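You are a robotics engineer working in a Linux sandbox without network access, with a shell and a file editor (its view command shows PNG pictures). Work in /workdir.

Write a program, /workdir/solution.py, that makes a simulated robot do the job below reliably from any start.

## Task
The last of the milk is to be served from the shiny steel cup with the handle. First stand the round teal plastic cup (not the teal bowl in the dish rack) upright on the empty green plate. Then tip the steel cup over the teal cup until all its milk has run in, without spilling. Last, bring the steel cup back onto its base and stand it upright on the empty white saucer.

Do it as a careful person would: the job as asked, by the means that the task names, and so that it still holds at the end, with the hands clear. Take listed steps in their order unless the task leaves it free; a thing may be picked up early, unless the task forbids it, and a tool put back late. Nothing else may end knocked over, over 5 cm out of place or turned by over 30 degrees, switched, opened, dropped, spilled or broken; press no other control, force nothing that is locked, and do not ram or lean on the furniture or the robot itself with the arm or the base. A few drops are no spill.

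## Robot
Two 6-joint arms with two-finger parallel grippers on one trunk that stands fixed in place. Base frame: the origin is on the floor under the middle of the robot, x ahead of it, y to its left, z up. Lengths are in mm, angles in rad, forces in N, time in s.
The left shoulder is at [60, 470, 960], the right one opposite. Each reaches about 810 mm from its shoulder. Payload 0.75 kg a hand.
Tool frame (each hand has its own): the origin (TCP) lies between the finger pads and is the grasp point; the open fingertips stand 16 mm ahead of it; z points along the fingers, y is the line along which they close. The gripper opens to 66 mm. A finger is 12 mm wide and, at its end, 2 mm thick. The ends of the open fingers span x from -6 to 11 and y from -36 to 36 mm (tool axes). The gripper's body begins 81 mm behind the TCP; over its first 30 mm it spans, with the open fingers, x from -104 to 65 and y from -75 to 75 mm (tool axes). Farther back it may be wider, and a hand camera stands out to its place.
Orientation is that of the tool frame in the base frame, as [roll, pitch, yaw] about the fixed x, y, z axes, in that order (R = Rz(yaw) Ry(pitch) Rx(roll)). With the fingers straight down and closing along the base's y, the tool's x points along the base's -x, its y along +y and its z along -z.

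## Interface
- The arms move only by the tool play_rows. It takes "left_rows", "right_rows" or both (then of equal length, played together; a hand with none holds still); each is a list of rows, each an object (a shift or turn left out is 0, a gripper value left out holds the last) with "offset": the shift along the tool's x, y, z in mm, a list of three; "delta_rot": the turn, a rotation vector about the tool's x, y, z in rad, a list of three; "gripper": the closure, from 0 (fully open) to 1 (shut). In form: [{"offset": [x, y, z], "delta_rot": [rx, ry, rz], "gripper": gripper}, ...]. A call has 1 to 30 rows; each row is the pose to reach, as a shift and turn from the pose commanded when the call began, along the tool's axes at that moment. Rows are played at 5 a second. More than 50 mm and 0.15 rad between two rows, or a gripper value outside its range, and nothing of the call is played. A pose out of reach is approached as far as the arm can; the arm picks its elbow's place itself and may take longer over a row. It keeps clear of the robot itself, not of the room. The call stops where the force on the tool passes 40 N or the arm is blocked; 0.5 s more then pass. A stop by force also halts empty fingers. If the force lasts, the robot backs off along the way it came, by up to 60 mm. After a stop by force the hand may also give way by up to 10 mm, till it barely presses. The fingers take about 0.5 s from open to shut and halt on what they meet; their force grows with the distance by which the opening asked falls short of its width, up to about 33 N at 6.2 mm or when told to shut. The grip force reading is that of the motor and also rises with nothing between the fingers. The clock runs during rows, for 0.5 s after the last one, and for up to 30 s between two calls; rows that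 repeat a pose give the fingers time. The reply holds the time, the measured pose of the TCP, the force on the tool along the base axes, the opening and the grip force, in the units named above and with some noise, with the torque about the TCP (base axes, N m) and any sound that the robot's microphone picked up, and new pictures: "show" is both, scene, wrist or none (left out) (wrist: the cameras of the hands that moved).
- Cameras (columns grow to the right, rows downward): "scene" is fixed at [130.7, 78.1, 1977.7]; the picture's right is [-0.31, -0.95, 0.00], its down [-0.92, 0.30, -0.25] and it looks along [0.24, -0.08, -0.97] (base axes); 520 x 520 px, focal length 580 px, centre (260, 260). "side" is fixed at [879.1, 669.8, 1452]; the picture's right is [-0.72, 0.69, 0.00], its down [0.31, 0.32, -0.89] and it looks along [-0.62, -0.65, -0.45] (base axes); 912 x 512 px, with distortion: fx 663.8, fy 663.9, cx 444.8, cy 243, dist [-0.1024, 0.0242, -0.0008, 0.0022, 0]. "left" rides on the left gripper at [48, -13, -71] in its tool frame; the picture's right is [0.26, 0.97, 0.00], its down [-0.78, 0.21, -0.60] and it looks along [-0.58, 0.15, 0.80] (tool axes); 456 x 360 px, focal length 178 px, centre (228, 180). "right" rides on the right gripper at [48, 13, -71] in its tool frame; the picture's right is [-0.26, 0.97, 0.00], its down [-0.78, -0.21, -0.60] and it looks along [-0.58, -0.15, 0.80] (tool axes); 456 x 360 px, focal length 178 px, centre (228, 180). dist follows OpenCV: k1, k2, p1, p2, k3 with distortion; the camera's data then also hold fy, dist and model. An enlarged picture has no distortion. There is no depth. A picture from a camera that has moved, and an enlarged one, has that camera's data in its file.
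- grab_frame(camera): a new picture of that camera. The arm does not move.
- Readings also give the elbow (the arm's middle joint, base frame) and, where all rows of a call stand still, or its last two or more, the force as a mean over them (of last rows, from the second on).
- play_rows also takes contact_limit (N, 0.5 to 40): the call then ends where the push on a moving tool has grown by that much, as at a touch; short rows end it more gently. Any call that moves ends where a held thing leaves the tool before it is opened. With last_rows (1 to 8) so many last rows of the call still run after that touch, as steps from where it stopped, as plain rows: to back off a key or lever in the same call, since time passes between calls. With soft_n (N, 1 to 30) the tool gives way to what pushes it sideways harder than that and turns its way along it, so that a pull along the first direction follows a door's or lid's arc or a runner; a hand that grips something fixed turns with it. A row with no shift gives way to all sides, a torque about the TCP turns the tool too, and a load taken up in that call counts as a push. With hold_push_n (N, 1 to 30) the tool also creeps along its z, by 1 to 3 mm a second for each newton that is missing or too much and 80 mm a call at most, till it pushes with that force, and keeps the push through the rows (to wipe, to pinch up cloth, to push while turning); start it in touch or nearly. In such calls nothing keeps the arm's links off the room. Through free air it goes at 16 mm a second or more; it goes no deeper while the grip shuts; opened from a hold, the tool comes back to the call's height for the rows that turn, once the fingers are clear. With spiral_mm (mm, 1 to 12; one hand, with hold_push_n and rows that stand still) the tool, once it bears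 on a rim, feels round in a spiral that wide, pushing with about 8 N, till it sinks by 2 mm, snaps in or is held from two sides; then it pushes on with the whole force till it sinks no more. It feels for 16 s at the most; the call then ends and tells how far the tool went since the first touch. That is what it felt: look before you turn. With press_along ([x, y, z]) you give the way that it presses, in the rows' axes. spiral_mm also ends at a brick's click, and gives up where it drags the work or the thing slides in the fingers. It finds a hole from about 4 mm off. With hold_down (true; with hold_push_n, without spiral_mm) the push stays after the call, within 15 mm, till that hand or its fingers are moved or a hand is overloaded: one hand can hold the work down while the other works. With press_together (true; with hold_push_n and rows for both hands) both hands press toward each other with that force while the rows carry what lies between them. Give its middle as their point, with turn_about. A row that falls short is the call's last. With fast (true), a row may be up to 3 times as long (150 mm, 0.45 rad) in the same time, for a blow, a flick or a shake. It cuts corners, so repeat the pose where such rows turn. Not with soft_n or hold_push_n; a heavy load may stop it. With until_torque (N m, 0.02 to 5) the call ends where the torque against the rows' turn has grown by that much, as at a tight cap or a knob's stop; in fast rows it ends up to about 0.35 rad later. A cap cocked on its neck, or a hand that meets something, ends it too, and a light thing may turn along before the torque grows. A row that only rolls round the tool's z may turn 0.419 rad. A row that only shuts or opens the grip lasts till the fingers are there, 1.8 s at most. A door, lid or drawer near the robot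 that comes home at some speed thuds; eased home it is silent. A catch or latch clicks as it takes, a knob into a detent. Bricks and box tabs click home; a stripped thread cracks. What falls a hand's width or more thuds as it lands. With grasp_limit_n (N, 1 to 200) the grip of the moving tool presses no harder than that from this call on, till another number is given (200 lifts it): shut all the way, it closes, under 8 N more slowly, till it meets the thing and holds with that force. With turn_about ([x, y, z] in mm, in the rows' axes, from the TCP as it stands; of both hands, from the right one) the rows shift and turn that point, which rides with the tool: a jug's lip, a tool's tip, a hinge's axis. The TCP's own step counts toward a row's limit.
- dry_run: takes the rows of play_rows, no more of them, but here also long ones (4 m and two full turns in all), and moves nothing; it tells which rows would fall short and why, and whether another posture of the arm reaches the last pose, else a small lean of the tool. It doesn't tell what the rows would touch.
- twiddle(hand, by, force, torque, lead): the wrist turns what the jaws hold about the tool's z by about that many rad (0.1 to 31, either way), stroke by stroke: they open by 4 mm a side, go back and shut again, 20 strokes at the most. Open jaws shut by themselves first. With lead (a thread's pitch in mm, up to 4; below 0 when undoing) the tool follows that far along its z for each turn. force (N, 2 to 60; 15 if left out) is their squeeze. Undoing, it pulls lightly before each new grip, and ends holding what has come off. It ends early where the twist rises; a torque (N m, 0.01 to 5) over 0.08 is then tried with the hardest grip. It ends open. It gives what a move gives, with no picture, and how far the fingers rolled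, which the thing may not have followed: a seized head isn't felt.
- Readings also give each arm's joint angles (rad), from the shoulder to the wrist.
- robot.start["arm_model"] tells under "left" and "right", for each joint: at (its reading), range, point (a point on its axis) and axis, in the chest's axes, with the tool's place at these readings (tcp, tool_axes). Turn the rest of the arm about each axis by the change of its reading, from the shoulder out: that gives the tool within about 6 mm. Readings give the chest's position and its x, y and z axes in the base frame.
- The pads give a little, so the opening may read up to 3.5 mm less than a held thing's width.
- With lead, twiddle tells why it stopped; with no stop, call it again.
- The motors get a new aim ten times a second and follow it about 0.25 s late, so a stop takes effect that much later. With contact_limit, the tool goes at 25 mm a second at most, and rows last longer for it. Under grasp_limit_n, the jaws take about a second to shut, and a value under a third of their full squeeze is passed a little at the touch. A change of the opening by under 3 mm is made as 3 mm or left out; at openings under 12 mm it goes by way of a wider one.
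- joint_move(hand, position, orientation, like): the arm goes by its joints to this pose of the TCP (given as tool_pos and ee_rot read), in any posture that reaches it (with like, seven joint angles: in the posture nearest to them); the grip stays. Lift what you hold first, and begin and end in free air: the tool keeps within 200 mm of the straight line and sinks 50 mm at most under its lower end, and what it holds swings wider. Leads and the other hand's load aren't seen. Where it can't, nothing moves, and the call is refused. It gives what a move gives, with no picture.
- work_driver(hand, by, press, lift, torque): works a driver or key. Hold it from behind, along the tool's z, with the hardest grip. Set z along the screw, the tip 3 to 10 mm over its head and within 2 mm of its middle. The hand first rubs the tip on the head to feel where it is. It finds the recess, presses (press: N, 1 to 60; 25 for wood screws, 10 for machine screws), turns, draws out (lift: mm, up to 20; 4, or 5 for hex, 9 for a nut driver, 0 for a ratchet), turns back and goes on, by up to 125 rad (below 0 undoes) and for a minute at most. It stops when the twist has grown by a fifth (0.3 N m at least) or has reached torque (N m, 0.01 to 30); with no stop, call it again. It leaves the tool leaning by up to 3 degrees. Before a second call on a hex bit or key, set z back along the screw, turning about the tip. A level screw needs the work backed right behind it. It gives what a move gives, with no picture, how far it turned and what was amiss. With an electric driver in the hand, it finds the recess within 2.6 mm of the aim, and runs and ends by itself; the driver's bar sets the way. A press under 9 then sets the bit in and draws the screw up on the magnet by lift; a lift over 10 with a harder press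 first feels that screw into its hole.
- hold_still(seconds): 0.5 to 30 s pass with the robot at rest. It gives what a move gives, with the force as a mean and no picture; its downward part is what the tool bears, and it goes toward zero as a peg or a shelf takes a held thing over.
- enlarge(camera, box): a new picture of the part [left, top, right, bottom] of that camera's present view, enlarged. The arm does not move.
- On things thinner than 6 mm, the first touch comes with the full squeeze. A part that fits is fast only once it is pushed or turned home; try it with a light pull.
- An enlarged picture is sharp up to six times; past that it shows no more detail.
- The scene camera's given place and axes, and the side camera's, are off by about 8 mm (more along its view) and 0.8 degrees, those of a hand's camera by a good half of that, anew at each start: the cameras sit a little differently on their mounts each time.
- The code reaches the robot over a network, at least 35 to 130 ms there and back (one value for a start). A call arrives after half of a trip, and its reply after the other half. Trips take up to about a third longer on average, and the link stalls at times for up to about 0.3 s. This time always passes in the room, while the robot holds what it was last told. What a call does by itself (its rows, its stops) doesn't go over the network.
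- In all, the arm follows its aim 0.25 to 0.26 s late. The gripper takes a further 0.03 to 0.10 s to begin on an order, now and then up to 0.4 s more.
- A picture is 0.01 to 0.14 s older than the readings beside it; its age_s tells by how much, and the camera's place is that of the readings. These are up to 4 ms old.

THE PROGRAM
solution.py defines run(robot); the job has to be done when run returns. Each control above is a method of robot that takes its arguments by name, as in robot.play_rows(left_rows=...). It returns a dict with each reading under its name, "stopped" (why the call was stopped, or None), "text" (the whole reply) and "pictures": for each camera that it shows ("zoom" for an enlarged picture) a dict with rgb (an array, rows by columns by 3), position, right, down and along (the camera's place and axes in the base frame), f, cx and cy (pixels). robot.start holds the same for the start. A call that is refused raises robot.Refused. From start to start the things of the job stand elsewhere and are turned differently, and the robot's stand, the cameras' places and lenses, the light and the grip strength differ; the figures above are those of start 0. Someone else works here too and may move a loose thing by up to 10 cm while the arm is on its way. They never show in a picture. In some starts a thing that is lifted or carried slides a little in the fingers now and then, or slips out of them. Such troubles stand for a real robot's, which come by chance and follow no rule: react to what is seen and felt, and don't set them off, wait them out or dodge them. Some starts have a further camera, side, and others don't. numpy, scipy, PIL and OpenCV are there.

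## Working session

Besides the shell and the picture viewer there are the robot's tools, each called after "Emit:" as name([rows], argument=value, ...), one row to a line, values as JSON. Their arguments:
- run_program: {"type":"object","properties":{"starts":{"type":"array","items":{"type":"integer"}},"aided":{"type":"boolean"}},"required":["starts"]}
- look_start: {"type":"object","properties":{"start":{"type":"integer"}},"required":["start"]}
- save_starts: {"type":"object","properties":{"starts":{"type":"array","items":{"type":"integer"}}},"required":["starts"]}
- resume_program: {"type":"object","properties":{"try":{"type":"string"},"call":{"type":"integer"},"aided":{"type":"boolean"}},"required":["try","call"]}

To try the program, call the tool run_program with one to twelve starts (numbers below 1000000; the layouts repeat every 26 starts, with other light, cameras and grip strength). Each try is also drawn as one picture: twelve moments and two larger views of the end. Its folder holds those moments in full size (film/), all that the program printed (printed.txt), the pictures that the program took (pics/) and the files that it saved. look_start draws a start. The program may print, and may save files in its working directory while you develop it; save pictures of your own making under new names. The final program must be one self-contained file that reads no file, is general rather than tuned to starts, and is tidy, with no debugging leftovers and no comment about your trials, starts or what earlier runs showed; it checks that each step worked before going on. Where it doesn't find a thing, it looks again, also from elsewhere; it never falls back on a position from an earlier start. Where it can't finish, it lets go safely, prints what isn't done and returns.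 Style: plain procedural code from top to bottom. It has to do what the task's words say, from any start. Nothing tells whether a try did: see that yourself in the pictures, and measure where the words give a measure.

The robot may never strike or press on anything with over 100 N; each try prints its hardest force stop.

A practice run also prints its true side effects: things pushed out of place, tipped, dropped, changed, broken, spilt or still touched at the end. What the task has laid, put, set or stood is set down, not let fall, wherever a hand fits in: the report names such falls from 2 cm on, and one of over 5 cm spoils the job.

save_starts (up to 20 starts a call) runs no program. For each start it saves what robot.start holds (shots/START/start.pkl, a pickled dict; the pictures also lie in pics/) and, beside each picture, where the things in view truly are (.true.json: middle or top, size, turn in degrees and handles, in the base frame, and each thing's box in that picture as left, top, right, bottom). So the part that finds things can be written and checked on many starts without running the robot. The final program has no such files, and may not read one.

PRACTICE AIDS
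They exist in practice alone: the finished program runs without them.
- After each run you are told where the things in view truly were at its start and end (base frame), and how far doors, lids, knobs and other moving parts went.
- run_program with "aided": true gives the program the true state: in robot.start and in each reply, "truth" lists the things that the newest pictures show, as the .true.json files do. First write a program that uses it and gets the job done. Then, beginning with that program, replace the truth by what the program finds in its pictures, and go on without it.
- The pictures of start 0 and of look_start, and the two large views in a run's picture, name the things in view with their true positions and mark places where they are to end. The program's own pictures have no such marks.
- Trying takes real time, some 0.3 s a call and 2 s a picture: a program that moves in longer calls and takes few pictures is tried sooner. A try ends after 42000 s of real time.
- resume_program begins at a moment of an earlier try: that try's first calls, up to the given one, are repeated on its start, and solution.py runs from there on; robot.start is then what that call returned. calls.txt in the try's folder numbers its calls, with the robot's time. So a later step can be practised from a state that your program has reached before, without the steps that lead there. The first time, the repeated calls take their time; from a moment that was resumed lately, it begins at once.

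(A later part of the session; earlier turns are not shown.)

```bash
cd /workdir && cat dev/p3.py
```

```text
# ---------------------------------------------------------------- grasps and plans

def rim_grip(kind, around, side, flip, slant, depth, radius, lead, price):
    """One finger inside the wall and one outside; the slant leans the hand along the wall for a longer reach."""
    (low_r, low_z), (top_r, top_z) = SHAPES[kind]["outline"][-2:]
    out, along, slant = compass(around), side * compass(around + np.pi / 2), np.radians(slant)
    down = unit((low_r - top_r) * out + (low_z - top_z) * UP)
    tip = top_z * UP + radius * out + depth * down + lead * along
    grasp = frame(tip, np.cos(slant) * down + np.sin(slant) * along, flip * np.cross(down, along))
    return {"kind": kind, "grasp": grasp @ shift([-2.5, 0, -16]), "way": (depth + 22) * down,
            "opening": 30.0 if kind == "cup" else 26.0, "side": 0, "roll": 0, "cost": price}


def handle_grip(side, swing=-0.1, pitch=POURING_PITCH):
    """One finger through the handle to bear its top bar, the other on it. Side 1 has the pot to the hand's right."""
    fingers = np.cos(pitch) * compass(side * (swing - np.pi / 2)) - np.sin(pitch) * UP
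    grasp = frame(np.array([52.2, 0, 74.9]), fingers, np.cross(fingers, HANDLE[1] - HANDLE[0]))
    return {"kind": "pot", "grasp": grasp @ shift(7 * UP), "way": 48 * fingers, "opening": 24.0,
            "side": side, "roll": side * (pitch == POURING_PITCH), "cost": 4 * (swing + 0.1) ** 2}


def rim_grips(kind):
    grips = [rim_grip(kind, around, side, flip, *shape) for around in np.radians(np.arange(0, 360, 15))
             for shape in RIM_GRIPS[kind] for side in ((1, -1) if shape[0] else (1,)) for flip in (1, -1)]
    return [grip for grip in grips if grip["grasp"][2, 0] < 0.3]


def pouring_grips():
    return [handle_grip(side, swing) for side in (1, -1) for swing in SWINGS[:-1]]


def turning_grips():
    steep = [handle_grip(side, swing, pitch) for side in (1, -1) for swing in SWINGS for pitch in TURNING_PITCHES]
    return rim_grips("pot") + steep


def approach(grip, thing):
    """The tool's poses on its way in: for a close look, at the ready and in the grasp."""
    ready = thing @ shift(-grip["way"]) @ grip["grasp"]
    back = 55 if grip["kind"] == "cup" else 32
    return [raised(ready @ shift(-back * UP), 10), ready, thing @ grip["grasp"]]


def own(grip):
    return ("pot", "handle") if grip["kind"] == "pot" else ("cup",)


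def taking_cost(hand, grip, thing):
    tools = approach(grip, thing)
    if inverse(hand, tools[-1])[3] * grip["roll"] < -0.8:
        return np.inf
    price = grip["cost"] + cost(hand, tools, own(grip) if grip["side"] else (grip["kind"],), grip["opening"])
    if price < np.inf:
        view = moved_camera(state["lens"][hand], tools[1])
        rim = project(view, at(thing, circle(*SHAPES[grip["kind"]]["outline"][-1], n=24)))
        price += 3 * np.mean(np.any((rim < 0) | (rim > view["rgb"].shape[1::-1]), axis=1)) ** 2
        price += 4 * max(1 - min(slack(inverse(hand, tool))[2] for tool in tools[1:]) / 0.4, 0) ** 2
        price += 2 * max(1 - min(room(*balls(hand, tool), own(grip)) for tool in tools) / 30, 0) ** 2
        price += sum(other == hand and steps(tool, tools[-1], 30, 0.2) == 1 for other, tool in state["failed"])
    return price


def ways_to_take(grips):
    """(cost, hand, grip) for those of the grips that an arm can take now, the cheapest first."""
    options = [(taking_cost(hand, grip, world[grip["kind"]]), hand, grip) for hand in SIDE for grip in grips]
    return sorted((o for o in options if o[0] < np.inf), key=lambda o: o[0])


def holding_cost(hand, grip, things):
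    """The cost of holding the thing up in these poses. To pour, the forearm has to stay rolled to one side."""
    tools, spare = [T @ grip["grasp"] for T in things], -overload(hand, grip, things)
    joints = np.array([inverse(hand, tool) for tool in tools])
    if spare < 0 or np.min(joints[:, 3] * grip["roll"]) < 0:
        return np.inf
    stretch = max(1 - joints[:, 2].min(), 0) / (0.4 if grip["kind"] == "cup" else 0.15)
    return cost(hand, tools, own(grip), grip["opening"]) + max(1 - spare / 25, 0) ** 2 + stretch ** 2


def in_clear_area(place):
    """The counter is known to be clear only among the places where the job's things have been seen."""
    hull = cv2.convexHull(np.float32(state["area"]))
    return place[0] > 330 and cv2.pointPolygonTest(hull, place[:2].tolist(), True) > -40


def sliding_cost(hand, grip, start, goal):
    way = between(start, goal, 25, 0.3)
    if min(body_room("pot", T) for T in way) < min(8, body_room("pot", start) - 1):
        return np.inf
    tools = [T @ grip["grasp"] for T in [start] + way] + [approach(grip, goal)[1]]
    return cost(hand, tools, own(grip), grip["opening"])


def lifting_place(hand, grip, pot, margin=6):
    """The cost and the pose to which a far pot is first drawn along the counter, so that the shoulder can lift it."""
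    for far in range(0, 200, 15):
        options = []
        for way in SLIDES:
            place = pot[:3, 3] + far * compass(way)
            goal = upright(place, yaw(pot) + bearing(place - SHOULDER[hand]) - bearing(pot[:3, 3] - SHOULDER[hand]))
            spare = -overload(hand, grip, [goal])
            if spare > margin and (far == 0 or in_clear_area(place)):
                options.append((far / 70 + sliding_cost(hand, grip, pot, goal) - min(spare, 20) / 200, goal))
        if cheapest(options)[1] is not None:
            return cheapest(options)
    return np.inf, None


def best_stand(hand, grip, dish):
    """The cost and the pose of the thing when it is stood in a dish, turned as suits the arm."""
    thing, place, options = world[grip["kind"]], world[dish][:3, 3] + WELL * UP, []
    straight = yaw(thing) - bearing(thing[:3, 3] - SHOULDER[hand]) + bearing(place - SHOULDER[hand])
    for swing in np.radians(np.arange(-180, 180, 12) if grip["side"] else np.arange(-84, 85, 12)):
        T = upright(place, straight + swing)
        options.append((holding_cost(hand, grip, [T, raised(T, 45)]) + (0.02 if grip["side"] else 0.2) * swing ** 2, T))
    return cheapest(options)


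def tipped(grasp, cup, heading, tilt, gap):
    """The pot's pose with its lip just past the cup's middle, that gap over its rim, and the gripper off the plate."""
    T = turn(-np.radians(tilt) * Y)
    T = turn((heading - bearing((T @ grasp)[:3, 2])) * UP) @ T
    place = cup + LIP_AHEAD * np.cross(UP, T[:3, 1]) - at(T, LIP)
    place[2] = cup[2] + max(SHAPES["cup"]["outline"][-1][1] + gap - at(T, skin("pot", 24))[:, 2].min(),
                            27 - np.min(at(T @ grasp, GRIPPER[:, :3])[:, 2] - GRIPPER[:, 3]))
    return shift(place) @ T


def pour_poses(grip, cup, heading):
    return [tipped(grip["grasp"], cup, heading, tilt, gap) for tilt, gap, _ in POUR[:3] + POUR[4:]]


def best_pour(hand, grip):
    """The cost of pouring, and the heading of the hand for it."""
    cup = world["cup"][:3, 3]
    headings = bearing(cup - SHOULDER[hand]) + grip["side"] * np.radians(np.arange(16, 95, 8))
    return cheapest((holding_cost(hand, grip, pour_poses(grip, cup, heading)), heading) for heading in headings)


def serving_cost(hand, grip):
    """The cost of what is left to do once the pot is held by its handle. The other hand can take over after pouring."""
    stand = best_stand(hand, grip, "saucer")[0]
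    return stand if state["poured"] else best_pour(hand, grip)[0] + min(stand, 6)


def serving_costs():
    return {(hand, side): serving_cost(hand, handle_grip(side)) for hand in SIDE for side in (1, -1)}


def free_places(kind):
    """Poses near where the thing stood in which it would touch nothing, each with a cost for how much they differ."""
    thing = world[kind]
    here = np.r_[thing[:2, 3], COUNTER]
    others = [here + far * compass(way) for way in SLIDES for far in (45, 90, 135, 200)]
    for place in [here] + [place for place in others if in_clear_area(place)]:
        for swing in np.radians(np.arange(-168, 170, 12)):
            goal = upright(place, yaw(thing) + swing)
            if body_room(kind, goal) > min(14, body_room(kind, thing) - 1):
                yield 0.15 * swing ** 2 + apart(goal, thing) / 250, goal


def with_outlook(places):
    """Adds to each of the pot's places the cost of going on from there."""
    later = serving_costs()
    for change, goal in places:
        prices = []
        for (hand, side), rest in later.items():
            grip = handle_grip(side)
            taking = taking_cost(hand, grip, goal) + max(overload(hand, grip, [goal]) + 10, 0) / 30
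            reach = (goal[:3, 3] - SHOULDER[hand])[:2]
            half_way = 8 - 3 * np.cos(yaw(goal) - bearing(reach) - 2.25 * side) + max(np.hypot(*reach) - 640, 0) / 30
            prices.append(min(rest, 30) + min(taking, half_way))
        yield change + min(prices), goal


def turning_plan():
    """The cheapest way to turn the pot on the counter till its handle is at hand: cost, and hand, grip and goal."""
    takes = ways_to_take(turning_grips())[:80]
    goals = list(with_outlook(place for place in free_places("pot") if place[0] > 0))
    plans = [(first + rest, hand, grip, goal) for first, hand, grip in takes for rest, goal in goals]
    best = (np.inf, None)
    for bound, hand, grip, goal in sorted(plans, key=lambda plan: plan[0]):
        if bound >= best[0]:
            break
        if slack(inverse(hand, goal @ grip["grasp"])).min() > 0:
            best = cheapest([best, (bound + sliding_cost(hand, grip, world["pot"], goal), (hand, grip, goal))])
    return best


# ---------------------------------------------------------------- taking, carrying and putting down

def closer_look(hand, kind, thing, reach, turned):
    """The thing as the hand's own camera sees it, provided that it stands about as was thought."""
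    tilt, strict = (0.06, 1.0) if reach > 20 else (0.045, 0.88)
    seen = sight(hand, kind, thing, reach, turned, tilt, strict=strict)
    if seen is None and not turned:
        seen = sight(hand, kind, thing, reach, True, tilt)
    if seen is None or tilt_of(seen) > 11:
        state["missed"].append(kind)
        raise Trouble(f"the {NAMES[kind]} is not where it was")
    if apart(seen, thing) > 50 or kind == "pot" and np.cos(yaw(seen) - yaw(thing)) < np.cos(0.35):
        note(kind, seen)
        state["fresh"] = kind
        raise Trouble(f"the {NAMES[kind]} does not stand as it did")
    return seen


def home_in(hand, kind, seen, tool, reach, tolerances):
    """Looks from a tool pose, given in the thing's axes, and again from the corrected one, till two looks agree."""
    for within in tolerances:
        settle(hand, seen @ tool, max(tolerances[0], 3.5))
        before, seen = seen, closer_look(hand, kind, seen, reach, True)
        if np.linalg.norm(middle(kind, seen) - middle(kind, before)) < within:
            return seen
    raise Trouble(f"the looks at the {NAMES[kind]} do not agree")


def seat_handle(hand):
    """Shuts the fingers on the handle, and anew further in or out if their opening shows that it lies badly."""
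    open_to(hand, 0, grasp_limit_n=200)
    for _ in range(3):
        short = min((opening_of(hand) - SEATED) / SPREAD, 14)
        if abs(short) < 5 or opening_of(hand) < EMPTY:
            return
        open_to(hand, 17)
        line(hand, tool_pose(hand) @ shift(short * UP), 3)
        open_to(hand, 0)
    if opening_of(hand) > SEATED + 2.5:
        raise Trouble("the finger does not get well through the handle")


def take(hand, grip):
    """Goes in by three looks, each nearer than the last, and closes the fingers."""
    kind, origin = grip["kind"], world[grip["kind"]]
    state["stood"].discard(kind)
    state["failed"].append((hand, origin @ grip["grasp"]))
    overlook([hand], middle(kind, origin), 250)
    seen = closer_look(hand, kind, origin, 45, False)
    seen = upright(seen[:3, 3], yaw(seen))
    skew = turn((yaw(origin) - yaw(seen)) * UP if kind == "cup" else 0 * UP)
    look, ready, _ = approach(grip, skew)
    for _ in range(3):
        if room(*balls(hand, seen @ look, 66.0), own(grip)) < 30:
            look = raised(look, 10)
    travel(hand, seen @ look)
    seen = home_in(hand, kind, seen, look, 32, (11, 11, 14))
    open_to(hand, grip["opening"])
    state["retreat"] = (hand, -0.3 * seen[:3, :3] @ skew[:3, :3] @ grip["way"])
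    line(hand, seen @ ready, 10)
    if kind == "cup" and ready[2, 2] > -0.8:
        # So near and so low, the camera sees too little of the wide rim to do more than tell that it is still there.
        settle(hand, seen @ ready)
        closer_look(hand, kind, seen, 12, True)
    else:
        seen = home_in(hand, kind, seen, ready, 12, (2.5, 2.5, 3.5, 5))
    thing = seen @ skew
    tool = thing @ grip["grasp"]
    state["retreat"] = (hand, -thing[:3, :3] @ grip["way"])
    line(hand, shift(0.3 * state["retreat"][1]) @ tool, 7)
    line(hand, tool, 4)
    settle(hand, tool, 3.5)
    if grip["side"]:
        seat_handle(hand)
    else:
        open_to(hand, 0, grasp_limit_n=14 if kind == "cup" else 200)
    tool = tool_pose(hand)
    thing = turn_about(tool[:3, 3], -lean(thing)) @ thing
    state["held"] = dict(grip, hand=hand, grasp=inv(thing) @ tool, level=thing[2, 3] - origin[2, 3])
    state["held"].update(width=opening_of(hand), aloft=False, sag=0)
    state["retreat"] = None
    check_hold()


def holding():
    return opening_of(state["held"]["hand"]) > EMPTY


def check_hold():
    """A handle that has slid may let the pot sag. It is gripped anew if the milk has not yet begun to run."""
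    held = state["held"]
    if not holding():
        raise Trouble(f"the {NAMES[held['kind']]} is not in the fingers")
    if held["side"] and not held["sag"] and abs(opening_of(held["hand"]) - held["width"]) > 1.2:
        held["sag"] = SAG
        if not state["poured"] and tilt_of(held_pose()) < 72:
            raise Trouble("the steel cup has slid in the fingers")


def headroom(thing):
    """How far the held thing and its arm would stay from all else, with the thing in this pose."""
    held = state["held"]
    thing = raised(thing, -held["level"] - held["sag"])
    return min(body_room(held["kind"], thing), clearance(held["hand"], thing @ held["grasp"], own(held)))


def slide(goal):
    """Moves the held pot along the counter; by the rim just clear of it where the arm can, since dragging tips it."""
    held, start = state["held"], held_pose()
    first, last = (raised(T, 0 if held["side"] else 10) for T in (start, raised(goal, held["level"])))
    way = between(start, first, 4, 1) + between(first, last, 4, 0.04)
    trace(held["hand"], [T @ held["grasp"] for T in way])
    note("pot", held_pose())
    check_hold()


def leaned_back(T, share):
    held = state["held"]
    return T @ turn_about(held["grasp"][:3, 3], share * np.array([-held["side"] * CRADLE[0], CRADLE[1], 0]))


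def cradle_limit(T):
    """The share of the full cradle that the joints, the shoulder's strength and the room all round allow in a pose."""
    held = state["held"]
< truncated lines 314-389 >
...ay it came, lifts it by the shoulder, and opens it."""
    (hand, way), state["retreat"] = state["retreat"], None
    out = straight(hand, shift(1.15 * way) @ tool_pose(hand))
    follow(hand, out + [out[-1] - [0, lift, 0, 0, 0, 0] for lift in (0.02, 0.045, 0.07, 0.09)])
    open_to(hand, 66)


def let_go():
    """A finger deep in the handle would jam if opened wide, so it is drawn part way out first, and felt to be free."""
    held = state["held"]
    hand, way = held["hand"], -held_pose()[:3, :3] @ held["way"]
    state["retreat"], state["held"] = (hand, way), None
    if held["side"]:
        start, deep = tool_pose(hand), np.clip((SEATED - opening_of(hand)) / SPREAD + 9, 6, 26)
        for opening, distances in ((17, (4, deep)), (26, (deep + 12, deep + 42))):
            open_to(hand, opening)
            for distance in distances:
                follow(hand, straight(hand, raised(start @ shift(-distance * UP), 2)))
        state["retreat"] = (hand, 0.1 * way)
        open_to(hand, 0)
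        if opening_of(hand) > EMPTY:
            state["retreat"], state["held"] = None, dict(held, aloft=True, sag=SAG)
            raise Trouble("the steel cup still hangs on the finger")
    else:
        open_to(hand, held["opening"] + 2)
    back_off()


def lower(spot):
    """Lowers what is held in small steps till the arm no longer sinks, and takes the push off again.

    Friction also stalls the arm, so the higher it is, the more steps have to stall. A rim tilts before it stalls one.
    """
    held = state["held"]
    hand = held["hand"]
    sink, depth = (1.4, 32) if held["side"] else (2.3, 2 if held["kind"] == "cup" else 18)
    line(hand, raised(spot, max(held_pose()[2, 3] - spot[2, 3] - 11, -2)) @ held["grasp"], 4)
    stalled = 0.0
    for _ in range(40):
        before = held_pose()[2, 3]
        if stalled > np.clip(2 + (before - spot[2, 3]) / 5, 2.4, 6) or before < spot[2, 3] - depth:
            break
        try:
            line(hand, shift(-3 * UP) @ tool_pose(hand), 3)
        except Stopped:
            return
        stalled = max(stalled + 1 - max(before - held_pose()[2, 3], 0) / sink, 0)
    play(hand, [{"offset": (2.5 * stalled * tool_pose(hand)[2, :3]).tolist()}])


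def put_down(spot):
    """Makes the thing stand before letting go. A pot that hangs askew lands early, and rights itself when loosened."""
    held = state["held"]
    lower(spot)
    if held["side"] and held["sag"] and held_pose()[2, 3] > spot[2, 3] + 9:
        open_to(held["hand"], 17)
        line(held["hand"], spot @ held["grasp"], 3)
        open_to(held["hand"], 0)
        lower(spot)
    note(held["kind"], held_pose())
    let_go()


def put_back():
    """Stands what is held on the counter, near where it was taken from, so that the job can go on from there."""
    held = state["held"]
    hand, kind, thing = held["hand"], held["kind"], held_pose()
    if not held["aloft"]:
        put_down(upright(thing[:3, 3], yaw(thing)))
        return
    places = free_places(kind)
    options = [(price + holding_cost(hand, held, [goal, raised(goal, LIFT)]), goal)
               for price, goal in (with_outlook(places) if kind == "pot" else places)]
    best = (np.inf, world[kind])
    for price, goal in sorted(options, key=lambda o: o[0]):
        if price < best[0]:
            way = [raised(T, LIFT) @ held["grasp"] for T in between(raised(thing, -held["level"]), goal, 100, 0.6)]
            best = min(best, (price + cost(hand, way, own(held), held["opening"]), goal), key=lambda o: o[0])
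    spot = raised(best[1], held["level"])
    carry(raised(spot, LIFT + held["sag"]))
    arrive(raised(spot, LIFT + held["sag"]))
    put_down(spot)


# ---------------------------------------------------------------- one hand's camera guides the other hand

def post_watch(things, point, away=np.zeros(3)):
    """Brings the free hand's camera to where it will see the held thing in these poses; if it can, not along away."""
    held = state["held"]
    eye, options = OTHER[held["hand"]], []
    points, radii = map(np.concatenate, zip(*(balls(held["hand"], T @ held["grasp"]) for T in things)))
    for heading in bearing(point - SHOULDER[eye]) + np.radians(np.arange(-75, 76, 15)):
        for pitch, distance in ((0.7, 280), (0.9, 280), (1.1, 280), (0.7, 340), (0.9, 340), (0.6, 420), (0.8, 420)):
            tool = looking(eye, heading, pitch, point, distance)
            mine, my_radii = balls(eye, tool, 66.0)
            if np.min(np.linalg.norm(mine[:, None] - points, axis=2) - my_radii[:, None] - radii) < 50:
                continue
            ray = unit(at(tool, state["lens"][eye]["position"]) - point)
            aside = np.linalg.norm(np.cross(points - point, ray), axis=1) - radii
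            hidden = np.sum(np.maximum(1 - aside[(points - point) @ ray > 30] / 70, 0) ** 2) / len(things)
            price = hidden + distance / 200 + abs(pitch - 0.85) + max(compass(heading) @ away, 0)
            options.append((price + cost(eye, [tool], opening=66.0), tool))
    tool = cheapest(options)[1]
    if tool is None:
        raise Trouble("the free hand finds no place to watch from")
    travel(eye, tool)
    state["watch"] = None


def guide(base, place):
    """Sees how the held thing lies to its base, which the holding arm takes to be at place.

    Corrects the grasp for how the thing has turned in the fingers, and returns the corrected place.
    """
    held, thing, known = state["held"], held_pose(), state["watch"]
    eye, kind = OTHER[held["hand"]], held["kind"]
    guess = raised(thing, -held["level"]) if known is None else standing(known) @ shift(-place) @ thing
    reach, strict = (65, 1.0) if known is None else (20, 0.75)
    for _ in range(2):
        seen = sight(eye, kind, guess, reach, kind == "pot", 0.12, strict=strict)
        if seen is not None:
            break
        state["missed"].append(kind)
    else:
        held["sag"] = SAG
        raise Trouble(f"the {NAMES[kind]} is not seen in the hand")
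    if known is None:
        known = state["watch"] = sight(eye, base, world[base], 55, behind=(kind, seen), strict=0.85)
    elif not still_there(eye, base, known, (kind, seen)):
        known = None
    if known is None:
        moved = search_round(eye, base, world[base][:2, 3], 140)
        if moved is not None:
            note(base, moved)
        raise Trouble(f"the {NAMES[base]} is not where it was")
    relative, tool = inv(standing(known)) @ seen, tool_pose(held["hand"])
    if kind == "cup":
        relative = relative @ turn((yaw(thing) - yaw(relative)) * UP)
    thing = turn_about(tool[:3, 3], rotation(relative @ inv(thing))) @ thing
    held["grasp"] = inv(thing) @ tool
    place = thing[:3, 3] - relative[:3, 3]
    # A picture tells least about the distance along its view, so that is weighed against the height the arm reads.
    ray = unit(middle(kind, seen) - lens(eye)["position"])
    miss = place[2] - world[base][2, 3] - held["level"]
    if abs(miss) > 32:
        raise Trouble(f"the {NAMES[kind]} is not seen where the hand holds it")
    return place - ray * miss * ray[2] / (ray[2] ** 2 + 0.8)


def stand_on(dish):
    """Stands what is held in the middle of a dish, and checks that it stays there."""
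    held = state["held"]
    hand, kind = held["hand"], held["kind"]
    park(OTHER[hand])
    spot = best_stand(hand, held, dish)[1]
    if spot is None:
        raise Trouble(f"the {hand} arm does not reach the {NAMES[dish]}")
    place = world[dish][:3, 3] + held["level"] * UP
    over = upright(place + (52 + held["sag"] / 2) * UP, yaw(spot))
    carry(over)
    post_watch([spot, raised(spot, 40 + held["sag"] / 2)], spot[:3, 3] + 40 * UP)
    arrive(over)
    within = 8 if kind == "cup" else 3.5
    for _ in range(5):
        place = guide(dish, place)
        spot = upright(place + WELL * UP, yaw(spot))
        if steps(held_pose(), raised(spot, 15), within + 2, 0.06) == 1 and apart(held_pose(), spot) < within:
            break
        across = raised(spot, max(held_pose()[2, 3] - spot[2, 3] - 12, 15))
        way = between(held_pose(), across, 6, 0.04) + between(across, raised(spot, 15), 6, 1)
        trace(hand, [T @ held["grasp"] for T in way])
        settle(hand, raised(spot, 15) @ held["grasp"])
    put_down(spot)
    guess = standing(state["watch"]) @ upright(WELL * UP, yaw(spot))
    seen = sight(OTHER[hand], kind, guess, 25, kind == "pot", strict=0.85)
    if seen is None or seen[:3, 2] @ guess[:3, 2] < np.cos(0.2) or apart(seen, guess) > 0.7 * LEEWAY[kind]:
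        raise Trouble(f"the {NAMES[kind]} is not seen upright in the middle of the {NAMES[dish]}")
    state["stood"].add(kind)


# ---------------------------------------------------------------- the job

def tip(cup, heading, start, end, rows):
    """Goes evenly from one (tilt, gap) over the cup to another."""
    held = state["held"]
    stages = np.linspace(start, end, rows + 1)[1:]
    trace(held["hand"], [tipped(held["grasp"], cup, heading, *stage) @ held["grasp"] for stage in stages])
    check_hold()


def pour():
    """Tips the pot low over the cup, briskly enough for a steady stream, till well past where it is empty."""
    held = state["held"]
    hand, heading = held["hand"], best_pour(held["hand"], held)[1]
    if heading is None:
        raise Trouble(f"the {hand} arm does not reach the teal cup")
    poses = pour_poses(held, world["cup"][:3, 3], heading)
    cup = world["cup"][:3, 3] + held["level"] * UP
    carry(raised(poses[0], held["level"]))
    post_watch(poses, world["cup"][:3, 3] + 80 * UP, np.cross(UP, poses[2][:3, 1]))
    arrive(raised(poses[0], held["level"]))
    cup = guide("cup", cup)
    try:
        for start, end in zip(POUR, POUR[1:]):
            poses = pour_poses(held, world["cup"][:3, 3], heading)
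            if start[0] < 70 and min(clearance(hand, T @ held["grasp"], own(held)) for T in poses) < 0:
                raise Trouble("the steel cup has turned in the fingers")
            tip(cup, heading, start[:2], end[:2], end[2])
            cup = guide("cup", cup)
            if not 70 < end[0] < 115:
                settle(hand, tipped(held["grasp"], cup, heading, *end[:2]) @ held["grasp"], 3)
        state["reading"] = state["robot"].hold_still(seconds=4)
        state["poured"] = tilt_of(held_pose()) > 112
    finally:
        if holding():
            tilt = tilt_of(held_pose())
            tip(cup, heading, (tilt, 12), (tilt, 30), 4)
            tip(cup, heading, (tilt, 30), (0, 50), int(tilt / 4) + 1)
    if not state["poured"]:
        raise Trouble("the steel cup was not tipped far enough")


def cup_to_plate():
    takes = ways_to_take(rim_grips("cup"))[:40]
    choice = cheapest((price + best_stand(hand, grip, "plate")[0], (hand, grip)) for price, hand, grip in takes)[1]
    if choice is None:
        raise Trouble("neither arm reaches both the teal cup and the green plate")
    take(*choice)
    stand_on("plate")


def serve():
    """Takes the pot by its handle, pours if that is still to do and stands it on the saucer; or first turns it."""
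    options = [(taking + lifting_place(hand, grip, world["pot"])[0] + serving_cost(hand, grip), (hand, grip))
               for taking, hand, grip in ways_to_take(pouring_grips())]
    price, choice = cheapest(options)
    if price > min(serving_costs().values()) + 1.5:
        turning_price, turning = turning_plan()
        if turning_price + 1.5 + state["turns"] < price:
            hand, grip, goal = turning
            take(hand, grip)
            state["turns"] += 1
            slide(goal)
            put_back()
            return
    if choice is None:
        raise Trouble("neither arm can take the steel cup and do the rest with it")
    take(*choice)
    held = state["held"]
    pot = raised(held_pose(), -held["level"])
    places = [lifting_place(held["hand"], held, pot, margin) for margin in (6, -8)]
    nearer = cheapest((price + 2 * k, place) for k, (price, place) in enumerate(places))[1]
    if nearer is None:
        raise Trouble("the steel cup stands too far away to be lifted")
    if apart(nearer, pot) > 5:
        slide(nearer)
    if not state["poured"]:
        pour()
    stand_on("saucer")


def clear_hands():
    """Puts back what is still held and takes both hands away from the things."""
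    if state["held"]:
        hand = state["held"]["hand"]
        open_to(hand, 0)
        if holding():
            park(OTHER[hand])
            put_back()
        else:
            let_go()
    if state["retreat"]:
        back_off()
    for hand in SIDE:
        park(hand)


def undone():
    checks = [(stands_on("cup", "plate"), "the teal cup does not stand on the green plate"),
              (state["poured"], "the milk is not poured"),
              (stands_on("pot", "saucer"), "the steel cup does not stand on the saucer")]
    return [words for done, words in checks if not done]


def give_up(robot):
    """Lets go as safely as can be: where it is held, if the thing can't be put back."""
    for attempt in range(4):
        try:
            if attempt > 1 and state["held"]:
                thing = held_pose()
                put_down(upright(np.r_[thing[:2, 3], COUNTER + state["held"]["level"]], yaw(thing)))
            clear_hands()
            return
        except (Trouble, robot.Refused) as trouble:
            print("The hands are not yet clear, because", trouble)


def run(robot):
    world.clear()
    state.update(robot=robot, reading=robot.start, held=None, retreat=None, watch=None, poured=False, turns=0)
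    state.update(area=[], missed=[], failed=[], stood=set(), fresh=None, aligned=False, strength=STRENGTH)
    state["drift"] = {hand: np.zeros(6) for hand in SIDE}
    state["lens"] = {hand: moved_camera(robot.start["pictures"][hand], inv(tool_pose(hand))) for hand in SIDE}
    state["lens"]["scene"] = robot.start["pictures"]["scene"]
    uncalibrated = list(SIDE)
    for _ in range(20):
        try:
            while uncalibrated:
                calibrate(uncalibrated.pop())
            clear_hands()
            for kind in ("plate", "saucer", "cup", "pot"):
                if kind != state["fresh"]:
                    find(kind)
            state.update(fresh=None, area=state["area"] + [T[:2, 3] for T in world.values()])
            if not stands_on("cup", "plate"):
                cup_to_plate()
            elif undone():
                serve()
            elif milk_in_cup():
                print("Done: the milk is in the teal cup on the green plate, and the steel cup stands on the saucer.")
                return
            else:
                print("Not done: the steel cup has been emptied, but no milk is to be seen in the teal cup.")
                return
        except (Trouble, robot.Refused) as trouble:
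            print("Trying again, because", trouble)
        if len(state["missed"]) > 11:
            break
    give_up(robot)
    print("Not done:", "; ".join(undone()) or "the last look at the result is missing")
```

```bash
cd /workdir && sed -n 305,392p dev/p3.py
```

```text
def leaned_back(T, share):
    held = state["held"]
    return T @ turn_about(held["grasp"][:3, 3], share * np.array([-held["side"] * CRADLE[0], CRADLE[1], 0]))


def cradle_limit(T):
    """The share of the full cradle that the joints, the shoulder's strength and the room all round allow in a pose."""
    held = state["held"]
    if not held["side"] or T[2, 3] < COUNTER + held["level"] + 5:
        return 0.0
    least_room, most_load = min(headroom(T), 18), max(overload(held["hand"], held, [T]), -3)
    for share in np.arange(0, 1, 0.125):
        more = leaned_back(T, share + 0.125)
        spare = slack(inverse(held["hand"], more @ held["grasp"])).min()
        if spare < 0.03 or headroom(more) < least_room or overload(held["hand"], held, [more]) > most_load:
            return share
    return 1.0


def cradle(way):
    """Leans a pot back along its way, on fingers that point a little up. If they slip, its weight keeps it seated."""
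    now = tilt_of(held_pose()) / np.degrees(np.hypot(*CRADLE)) * abs(state["held"]["side"])
    ramp = CRADLE_RATE * np.arange(1, len(way) + 1)
    shares = np.min([cradle_limit(T) for T in way] + np.abs(ramp[:, None] - ramp), axis=1)
    return [leaned_back(T, share) for T, share in zip(way, np.clip(shares, now - ramp, now + ramp))]


def lift(way):
    """Raises what is held a little at a time, as the arm takes up its weight, and feels that the grip still holds."""
    held = state["held"]
    hand, tools = held["hand"], [T @ held["grasp"] for T in way]
    held["aloft"] = True
    for _ in range(len(tools) // 5 + 7):
        ahead = [tool for tool in tools if tool[2, 3] > tool_pose(hand)[2, 3] + RISE / 2]
        if len(ahead) < 4:
            return
        trace(hand, ahead[:5])
        check_hold()


def carry(goal):
    """Takes what is held over a pose, as low over the counter as the things on it allow."""
    held, start = state["held"], held_pose()
    hand, grasp, level = held["hand"], held["grasp"], held["level"] + held["sag"]
    start = turn_about(tool_pose(hand)[:3, 3], -lean(start)) @ start
    options = []
    for height in LIFT + np.array([0, 15, 35, 60, 90]):
        first, last = (raised(T, max(COUNTER + level + height - T[2, 3], 0)) for T in (start, goal))
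        pace = np.clip(RISE * apart(first, last) / max(last[2, 3] - first[2, 3], 1), RISE, 14)
        for early in (0.5, 0.8, 0.2):
            midway = upright((first[:3, 3] + last[:3, 3]) / 2, yaw(first)) @ turn(early * rotation(inv(first) @ last))
            way = [first] + between(first, midway, pace, 0.07) + between(midway, last, pace, 0.07)
            joints = np.array([inverse(hand, T @ grasp) for T in way])
            if slack(joints).min() > -0.08 and np.abs(np.diff(joints, axis=0)).max() < 0.6:
                tight = max(22 - min(headroom(T) for T in way[::2]), 0)
                strain = max(overload(hand, held, way[1:] or way), 0) / 3
                options.append((height / 100 + tight + strain + abs(early - 0.5), way))
    way = cheapest(options, 20)[1]
    if way is None:
        raise Trouble(f"there is no clear way for the {NAMES[held['kind']]}")
    rise = between(start, way[0], RISE, 1)
    way = cradle(rise + way[1:])
    lift(way[:len(rise)])
    for k in range(len(rise), len(way), 16):
        trace(hand, [T @ grasp for T in way[k:k + 16]])
        check_hold()


def arrive(goal):
    """Brings what has been carried over a pose upright, and then down to it."""
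    hand, tool = state["held"]["hand"], goal @ state["held"]["grasp"]
    over = raised(tool, max(tool_pose(hand)[2, 3] - tool[2, 3], 0))
    trace(hand, between(tool_pose(hand), over, 8, 0.04) + between(over, tool, 8, 0.05))
    settle(hand, tool, 4)
    check_hold()


def straight(hand, goal):
    """The joint angles that take the tool straight to a pose."""
    return [inverse(hand, tool) for tool in between(tool_pose(hand), goal, 6, 0.1)]


def back_off():
    """Draws the hand back the way it came, lifts it by the shoulder, and opens it."""
    (hand, way), state["retreat"] = state["retreat"], None
    out = straight(hand, shift(1.15 * way) @ tool_pose(hand))
    follow(hand, out + [out[-1] - [0, lift, 0, 0, 0, 0] for lift in (0.02, 0.045, 0.07, 0.09)])
```

```bash
cd /workdir && cat dev/p1.py
```

```text
"""Serves the last of the milk.

The teal cup is carried by its rim to the green plate. The steel cup (the "pot") is turned, if need be, till its
handle is at hand, taken with one finger through the handle, emptied low over the teal cup and stood on the saucer.
Things are found by fitting their outlines to pictures, and the free hand's camera guides the working hand.
After each step, and after anything that goes wrong, the hands are cleared and the next step follows from a new look.
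Poses are 4 x 4 matrices in mm and rad. A grasp is the tool's pose in the axes of the thing that it holds.
"""
import cv2
import numpy as np
from scipy.spatial.transform import Rotation

X, Y, UP = np.eye(3)
OTHER = {"left": "right", "right": "left"}
SIDE = {"left": 1, "right": -1}

# The arms: waist, shoulder, elbow, forearm roll, wrist pitch, wrist roll. The wrist is never let come straight.
SHOULDER = {"left": np.array([60.0, 470.0, 960.0]), "right": np.array([60.0, -470.0, 960.0])}
UPPER_ARM, FOREARM, HAND, CRANK = 305.94, 300.0, 200.0, 0.1974
LOWEST = np.array([-1.65, -1.1, 0.52, -2.85, 0.2, -2.9])
HIGHEST = np.array([1.65, 1.15, 2.55, 2.85, 2.05, 2.9])
# The shoulder lifts the pot only while its burden, the mean reach of all the weight that it bears, is under this.
STRENGTH = 460.0
# Balls (x, y, z, radius; tool axes) that enclose the gripper behind its fingers, and one finger's corners.
GRIPPER = np.array([[0, y, -98, 26] for y in (-52, -26, 0, 26, 52)]
                   + [[-82, 0, -112, 32], [-45, 0, -118, 22], [48, 13, -80, 17], [48, -13, -80, 17],
                      [0, 0, -140, 36], [0, 0, -172, 34], [0, 0, -200, 40]], float)
FINGER = np.array([[8, 0, 16], [-3, 0, 16], [8, 2, 16], [-3, 2, 16], [19, 6, -43], [19, 25, -43],
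                   [-28, 25, -56], [-28, 7, -56], [26, 7, -56], [26, 27, -56]], float)

# Heights: the counter, a dish's well over it, a carried thing's foot, and what is added for a thing that hangs askew.
COUNTER, WELL, LIFT, SAG = 900.0, 10.0, 32.0, 30.0
# The most that a carried thing rises in one row, so that it neither jerks nor sloshes.
RISE = 1.6
# To cradle the pot: how far the fingers are pitched up and the pot is leaned back, and the share of that in one row.
CRADLE, CRADLE_RATE = (0.45, 0.5), 0.06
WORK_AREA = np.array([[270.0, -500.0], [780.0, 450.0]])
# The bearings along which a thing may be moved to a better place.
SLIDES = np.radians(np.arange(80, 281, 25))

# The things. outline: (radius, height) of the wall; rings: (radius, height, sign of the edge); paint: the mix of
# red, green and blue in which the thing stands out; sign: 0 where it may be lighter or darker than what is round it;
# sure: the least quality of a fit; inset: where its colour is checked; size: the radius of a ball that holds it.
SHAPES = {
    "cup": {"outline": [(23.5, 0), (43.5, 24), (48.8, 51)], "rings": [(46.0, 51, 1)], "oval": 1.026,
            "paint": (-0.7, 0, 0.6), "sign": 1, "sure": 0.6, "inset": 0.92, "size": 58},
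    "plate": {"outline": [(60, 9), (90, 21), (89.5, 23)], "rings": [(80.3, 22, 1), (84.4, 23, -1)], "oval": 1.0,
              "paint": (-0.5, 1, -0.5), "sign": 1, "sure": 0.36, "inset": 0.75, "size": 92},
    "saucer": {"outline": [(45, 9), (70, 21), (69.5, 23)], "rings": [(65.2, 22.5, -1), (63.0, 22, 1)], "oval": 1.0,
               "paint": (0.5, 0.5, 0), "sign": 1, "sure": 0.4, "inset": 0.82, "size": 72},
    "pot": {"outline": [(37, 0), (42, 39), (30, 85)], "rings": [(30, 85, 0), (28.3, 85, -1)], "oval": 1.0,
            "paint": (0.33, 0.34, 0.33), "sign": 0, "sure": 0.5, "inset": 0.85, "size": 88},
}
NAMES = {"cup": "teal cup", "plate": "green plate", "saucer": "white saucer", "pot": "steel cup"}
# How far a cup may stand from the middle of its dish.
LEEWAY = {"cup": 30.0, "pot": 18.0}
HANDLE = np.array([[31, 0, 78], [73.8, 0, 71.7], [69.2, 0, 34.5], [39, 0, 22.5]])
HANDLE_RADIUS = 3.8
# The fingers' faces spread toward the palm, so the deeper the handle lies between them, the further they shut:
# the opening on a handle that lies well, its change for each mm of depth, and the opening on nothing.
SEATED, SPREAD, EMPTY = 5.5, 0.17, 0.8
# How the fingers go through the handle: their swing off square, and their pitch, to pour and only to turn the pot.
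SWINGS = (-0.36, -0.23, -0.1, 0.03, 0.16)
POURING_PITCH, TURNING_PITCHES = 0.33, (0.36, 0.48, 0.62, 0.85)
# Rim grips: the hand's slant along the wall (degrees); the fingertips' depth, radius and lead; what the grip costs.
RIM_GRIPS = {"cup": [(0, 22, 47, 0, 0), (15, 20, 47, 6, 0.05), (30, 18, 46.5, 11, 0.2), (40, 17, 45.5, 16, 0.4),
                     (50, 16, 44, 23, 0.6), (58, 15, 38.5, 35, 0.8)],
             "pot": [(0, 22, 28, 0, 0), (15, 20, 28, 6, 0.05), (27, 18, 26, 12, 0.25), (36, 15, 25, 16, 0.8),
                     (44, 12, 24, 20, 2.5), (51, 9, 24, 20, 5)]}
# The small turns about its three axes from which a thing's fit is begun.
SHAKES = np.array([[0, 0, 0], [1, 1, 1], [-1, -1, -1], [0, 0, 0], [1, -1, 1], [-1, 1, -1],
                   [-1, -1, 1], [1, 1, -1], [-1, 1, 1], [1, -1, -1], [0, 0, 0]])

# Pouring. Stages: the pot's tilt (degrees), its gap over the cup's rim, and the rows that it takes to get there.
LIP, LIP_AHEAD = np.array([-29.0, 0, 85]), 6.0
POUR = [(0, 38, 0), (42, 24, 18), (56, 12, 10), (66, 8, 7), (86, 7, 12), (102, 8, 10), (121, 18, 12)]

# What is known of the robot and of the job so far, and the pose in which each thing was last seen.
state = {}
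world = {}


class Trouble(Exception):
    """A step did not work out."""


class Stopped(Trouble):
    """A move was cut short."""


# ---------------------------------------------------------------- poses

def unit(v):
    return v / np.linalg.norm(v)


def shift(v):
    T = np.eye(4)
    T[:3, 3] = v
    return T


def turn(v):
    T = np.eye(4)
    T[:3, :3] = cv2.Rodrigues(np.asarray(v, float))[0]
    return T


def turn_about(point, v):
    return shift(point) @ turn(v) @ shift(-point)


def frame(origin, z, y):
    T = shift(origin)
    z = unit(z)
    y = unit(y - z * (y @ z))
    T[:3, :3] = np.column_stack([np.cross(y, z), y, z])
    return T


def inv(T):
    return np.linalg.inv(T)


def at(T, points):
    return points @ T[:3, :3].T + T[:3, 3]


def rotation(T):
    return Rotation.from_matrix(T[:3, :3]).as_rotvec()


def bearing(v):
    return np.arctan2(v[1], v[0])


def compass(angle):
    return np.array([np.cos(angle), np.sin(angle), 0.0])


def lean(T):
    """The turn that tips the vertical onto the pose's z."""
    axis = np.cross(UP, T[:3, 2])
    return axis * np.arccos(np.clip(T[2, 2], -1, 1)) / max(np.linalg.norm(axis), 1e-9)


def tilt_of(T):
    return np.degrees(np.linalg.norm(lean(T)))


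def standing(T):
    """The pose without its turn about its own axis."""
    return shift(T[:3, 3]) @ turn(lean(T))


def yaw(T):
    return bearing((turn(-lean(T)) @ T)[:3, 0])


def upright(origin, angle=0.0):
    return shift(origin) @ turn(angle * UP)


def raised(T, height):
    return shift(height * UP) @ T


def apart(A, B):
    """The distance between two things' feet, along the counter."""
    return np.linalg.norm(A[:2, 3] - B[:2, 3])


def steps(A, B, length, angle):
    """How many steps of that length and angle lead from one pose to the other."""
    far = np.linalg.norm(B[:3, 3] - A[:3, 3]) / length
    return max(1, int(np.ceil(max(far, np.linalg.norm(rotation(inv(A) @ B)) / angle))))


def between(A, B, length, angle):
    n, spin = steps(A, B, length, angle), rotation(inv(A) @ B)
    return [shift((B[:3, 3] - A[:3, 3]) * k / n) @ A @ turn(spin * k / n) for k in range(1, n + 1)]


def pointing(heading, pitch):
    """The tool's axes with the fingers along that heading, pitched down, and the hand's camera under them."""
    return turn(heading * UP) @ turn((pitch + np.pi / 2) * Y)


# ---------------------------------------------------------------- the arms' geometry

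def tool_pose(hand):
    reading = state["reading"]
    T = shift(reading[hand + "_tool_pos"])
    T[:3, :3] = Rotation.from_euler("xyz", reading[hand + "_ee_rot"]).as_matrix()
    return T


def opening_of(hand):
    return state["reading"][hand + "_opening"]


def held_pose():
    held = state["held"]
    return tool_pose(held["hand"]) @ inv(held["grasp"])


def forward(hand, q):
    slope = q[1] + q[2] - np.pi / 2
    elbow = UPPER_ARM * np.array([np.sin(q[1] + CRANK), 0, np.cos(q[1] + CRANK)])
    wrist = upright(SHOULDER[hand], q[0]) @ shift(elbow) @ turn(slope * Y) @ shift(FOREARM * X)
    return wrist @ turn(q[3] * X) @ turn(q[4] * Y) @ turn(q[5] * X) @ shift(HAND * X) @ turn(np.pi / 2 * Y)


def inverse(hand, tool):
    wrist = tool[:3, 3] - HAND * tool[:3, 2] - SHOULDER[hand]
    d = np.clip(np.linalg.norm(wrist), 50, UPPER_ARM + FOREARM - 0.01)
    waist, rise = bearing(wrist), np.arctan2(wrist[2], np.hypot(wrist[0], wrist[1]))
    shoulder = np.pi / 2 - rise - CRANK - np.arccos((UPPER_ARM ** 2 + d * d - FOREARM ** 2) / (2 * UPPER_ARM * d))
    slope = np.arccos((FOREARM ** 2 + d * d - UPPER_ARM ** 2) / (2 * FOREARM * d)) - rise
    M = turn(-slope * Y) @ turn(-waist * UP) @ tool @ turn(-np.pi / 2 * Y)
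    return np.array([waist, shoulder, slope + np.pi / 2 - shoulder, np.arctan2(M[1, 0], -M[2, 0]),
                     np.arccos(np.clip(M[0, 0], -1, 1)), np.arctan2(M[0, 1], M[0, 2])])


def slack(q):
    return np.minimum(q - LOWEST, HIGHEST - q)


def burden(hand, tool, pot):
    q = inverse(hand, tool)
    reaches = (np.array([at(tool, -HAND * UP), tool[:3, 3], pot[:3, 3]]) - SHOULDER[hand]) @ compass(q[0])
    return 0.38 * UPPER_ARM * np.sin(q[1] + CRANK) + reaches @ [0.35, 0.15, 0.12]


def overload(hand, grip, things):
    """By how much the shoulder's burden passes its strength, at the worst of these poses of the held thing."""
    if grip["kind"] == "cup":
        return -np.inf
    return max(burden(hand, T @ grip["grasp"], T) for T in things) - state["strength"]


def balls(hand, tool, opening=24.0):
    """Middles and radii of balls that enclose the fingers, the gripper and the forearm."""
    q = inverse(hand, tool)
    fingers = [[0, s * (opening / 2 + r / 2), z, r] for s in (-1, 1) for z, r in ((8, 9), (-15, 14), (-45, 24))]
    near = np.vstack([fingers, GRIPPER])
    wrist = tool[:3, 3] - HAND * tool[:3, 2]
    elbow = SHOULDER[hand] + UPPER_ARM * (np.sin(q[1] + CRANK) * compass(q[0]) + np.cos(q[1] + CRANK) * UP)
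    arm = wrist + np.linspace(0.2, 1, 5)[:, None] * (elbow - wrist)
    return np.vstack([at(tool, near[:, :3]), arm]), np.r_[near[:, 3], np.full(5, 36.0)]


def circle(radius, height, oval=1.0, n=72):
    a = np.arange(n) * 2 * np.pi / n
    return np.stack([radius * oval * np.cos(a), radius / oval * np.sin(a), np.full(n, float(height))], 1)


def skin(kind, n=72):
    return np.vstack([circle(r, z, SHAPES[kind]["oval"], n) for r, z in SHAPES[kind]["outline"]])


def room(points, radii, skip=()):
    """How far balls stay from the things on the counter, whose places are known only roughly."""
    posts = [(T[:3, 3], SHAPES[kind]["outline"][1][0] + 12, T[2, 3] + SHAPES[kind]["outline"][-1][1])
             for kind, T in world.items() if kind not in skip]
    if "pot" in world and "handle" not in skip:
        posts += [(at(world["pot"], r * X), 9, world["pot"][2, 3] + 83) for r in (40, 55, 70)]
    least = np.inf
    for middle, radius, top in posts:
        out, over = np.linalg.norm(points[:, :2] - middle[:2], axis=1) - radius, points[:, 2] - top
        gap = np.hypot(np.maximum(out, 0), np.maximum(over, 0)) + np.minimum(np.maximum(out, over), 0)
        least = min(least, np.min(gap - radii))
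    return least


def body_room(kind, T):
    """How far the cup or the pot would stay from the other things in this pose."""
    if kind == "cup":
        return room(at(T, skin("cup", 12)), 0, ("cup",))
    return room(at(T, np.vstack([skin("pot", 12), HANDLE])), 0, ("pot", "handle"))


def clearance(hand, tool, skip=(), opening=24.0):
    """How far the arm stays from the counter, the things on it and the other arm."""
    points, radii = balls(hand, tool, opening)
    others, other_radii = balls(OTHER[hand], tool_pose(OTHER[hand]), 66.0)
    arms = np.min(np.linalg.norm(points[:, None] - others, axis=2) - radii[:, None] - other_radii) - 25
    return min(room(points, radii, skip), np.min(points[:, 2] - radii) - COUNTER, arms)


def cost(hand, tools, skip=(), opening=24.0):
    """How awkward these poses are: 0 with room to spare at every joint and all round, infinite where one can't be."""
    qs = np.array([inverse(hand, tool) for tool in tools])
    spare = slack(qs).min(0)
    if spare.min() < -0.06 or np.abs(np.diff(qs, axis=0)).max(initial=0) > 2.0:
        return np.inf
    free = min(clearance(hand, tool, skip, opening) for tool in tools)
    if free < 5:
        return np.inf
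    return np.sum(np.maximum(1 - spare / 0.25, 0) ** 2) + 8 * (spare.min() < 0) + max(1 - free / 25, 0) ** 2


def cheapest(options, limit=np.inf):
    """Of (cost, choice) pairs, the one with the least cost; (infinity, None) if none stays under the limit."""
    return min((o for o in options if o[0] < limit), key=lambda o: o[0], default=(np.inf, None))


# ---------------------------------------------------------------- moving

def play(hand, rows, **options):
    """Plays rows. A stop by force with the shoulder near its limit shows that it is weaker than was thought."""
    reply = state["reading"] = state["robot"].play_rows(**{hand + "_rows": rows}, **options)
    if reply["stopped"]:
        state["drift"][hand] = np.array([0.0, 1, 0, 0, 0, 0])
        if state["held"] and "force" in reply["stopped"] and overload(hand, state["held"], [held_pose()]) > -15:
            state["strength"] -= 10
        raise Stopped(f"the {hand} arm was stopped: {reply['stopped']}")


def order_for(hand, q):
    """What to ask for so that the joints come to q: each trails by its friction, the shoulder more when reaching."""
    reach = np.linalg.norm(forward(hand, q)[:2, 3] - SHOULDER[hand][:2])
    trail = np.radians([0.12, 0.2 + 0.0013 * reach, 0.36, 0.15, 0.18, 0.18])
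    return forward(hand, q + trail * (state["drift"][hand] - [0, 1, 0, 0, 0, 0]))


def follow(hand, path):
    """Moves through a list of joint angles, five a second; each call starts anew from where the arm has got to."""
    path = list(path)
    while path:
        q = inverse(hand, tool_pose(hand))
        first = last = order_for(hand, q)
        rows = []
        while path and len(rows) < 25:
            state["drift"][hand] = np.clip(state["drift"][hand] + (path[0] - q) / 0.002, -1, 1)
            q = path.pop(0)
            for last in between(last, order_for(hand, q), 45, 0.14):
                move = inv(first) @ last
                rows.append({"offset": move[:3, 3].tolist(), "delta_rot": rotation(move).tolist()})
        play(hand, rows[:30])


def trace(hand, tools):
    path = np.array([inverse(hand, tool) for tool in [tool_pose(hand)] + tools])
    if slack(path[1:]).min() < min(-0.12, slack(path[0]).min() - 0.03) or np.abs(np.diff(path, axis=0)).max() > 1.0:
        raise Trouble(f"the {hand} arm does not reach")
    follow(hand, path[1:])


def line(hand, tool, length=15.0, angle=0.08):
    trace(hand, between(tool_pose(hand), tool, length, angle))


def settle(hand, tool, within=2.5):
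    """Takes up what the arm has fallen short by, but does not go on pushing where it makes no headway."""
    for _ in range(4):
        before = tool_pose(hand)
        if steps(before, tool, within, 0.02) == 1:
            return
        line(hand, tool, 5.0)
        if steps(before, tool_pose(hand), 1.0, 0.008) == 1:
            return


def travel(hand, tool):
    """Takes the empty hand through free air by its joints, over the top if the direct way is not clear."""
    start, goal = inverse(hand, tool_pose(hand)), inverse(hand, tool)
    ends = min(clearance(hand, T, opening=66.0) for T in (tool_pose(hand), tool))
    options = []
    for lift in (0.0, 0.12, 0.25, 0.4):
        up = np.array([0, -lift, 0, 0, 0, 0])
        path = [start]
        for q in (start + up, goal + up, goal):
            n = int(np.ceil(np.max(np.abs(q - path[-1]) / [0.06, 0.06, 0.07, 0.14, 0.12, 0.14])))
            path += list(np.linspace(path[-1], q, n + 1)[1:])
        free = min(clearance(hand, forward(hand, q), opening=66.0) for q in path)
        options.append((lift + max(min(40, ends - 3) - free, 0), path[1:]))
    follow(hand, cheapest(options)[1])


def park(hand):
    """Takes the hand aside, out of the scene camera's way."""
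    tool = shift([300, SIDE[hand] * 470, 1160]) @ pointing(0, 1.2)
    if steps(tool_pose(hand), tool, 60, 0.5) > 1:
        travel(hand, tool)


def open_to(hand, opening, **options):
    play(hand, [{"gripper": 1 - opening / 66}] * 2, **options)
```

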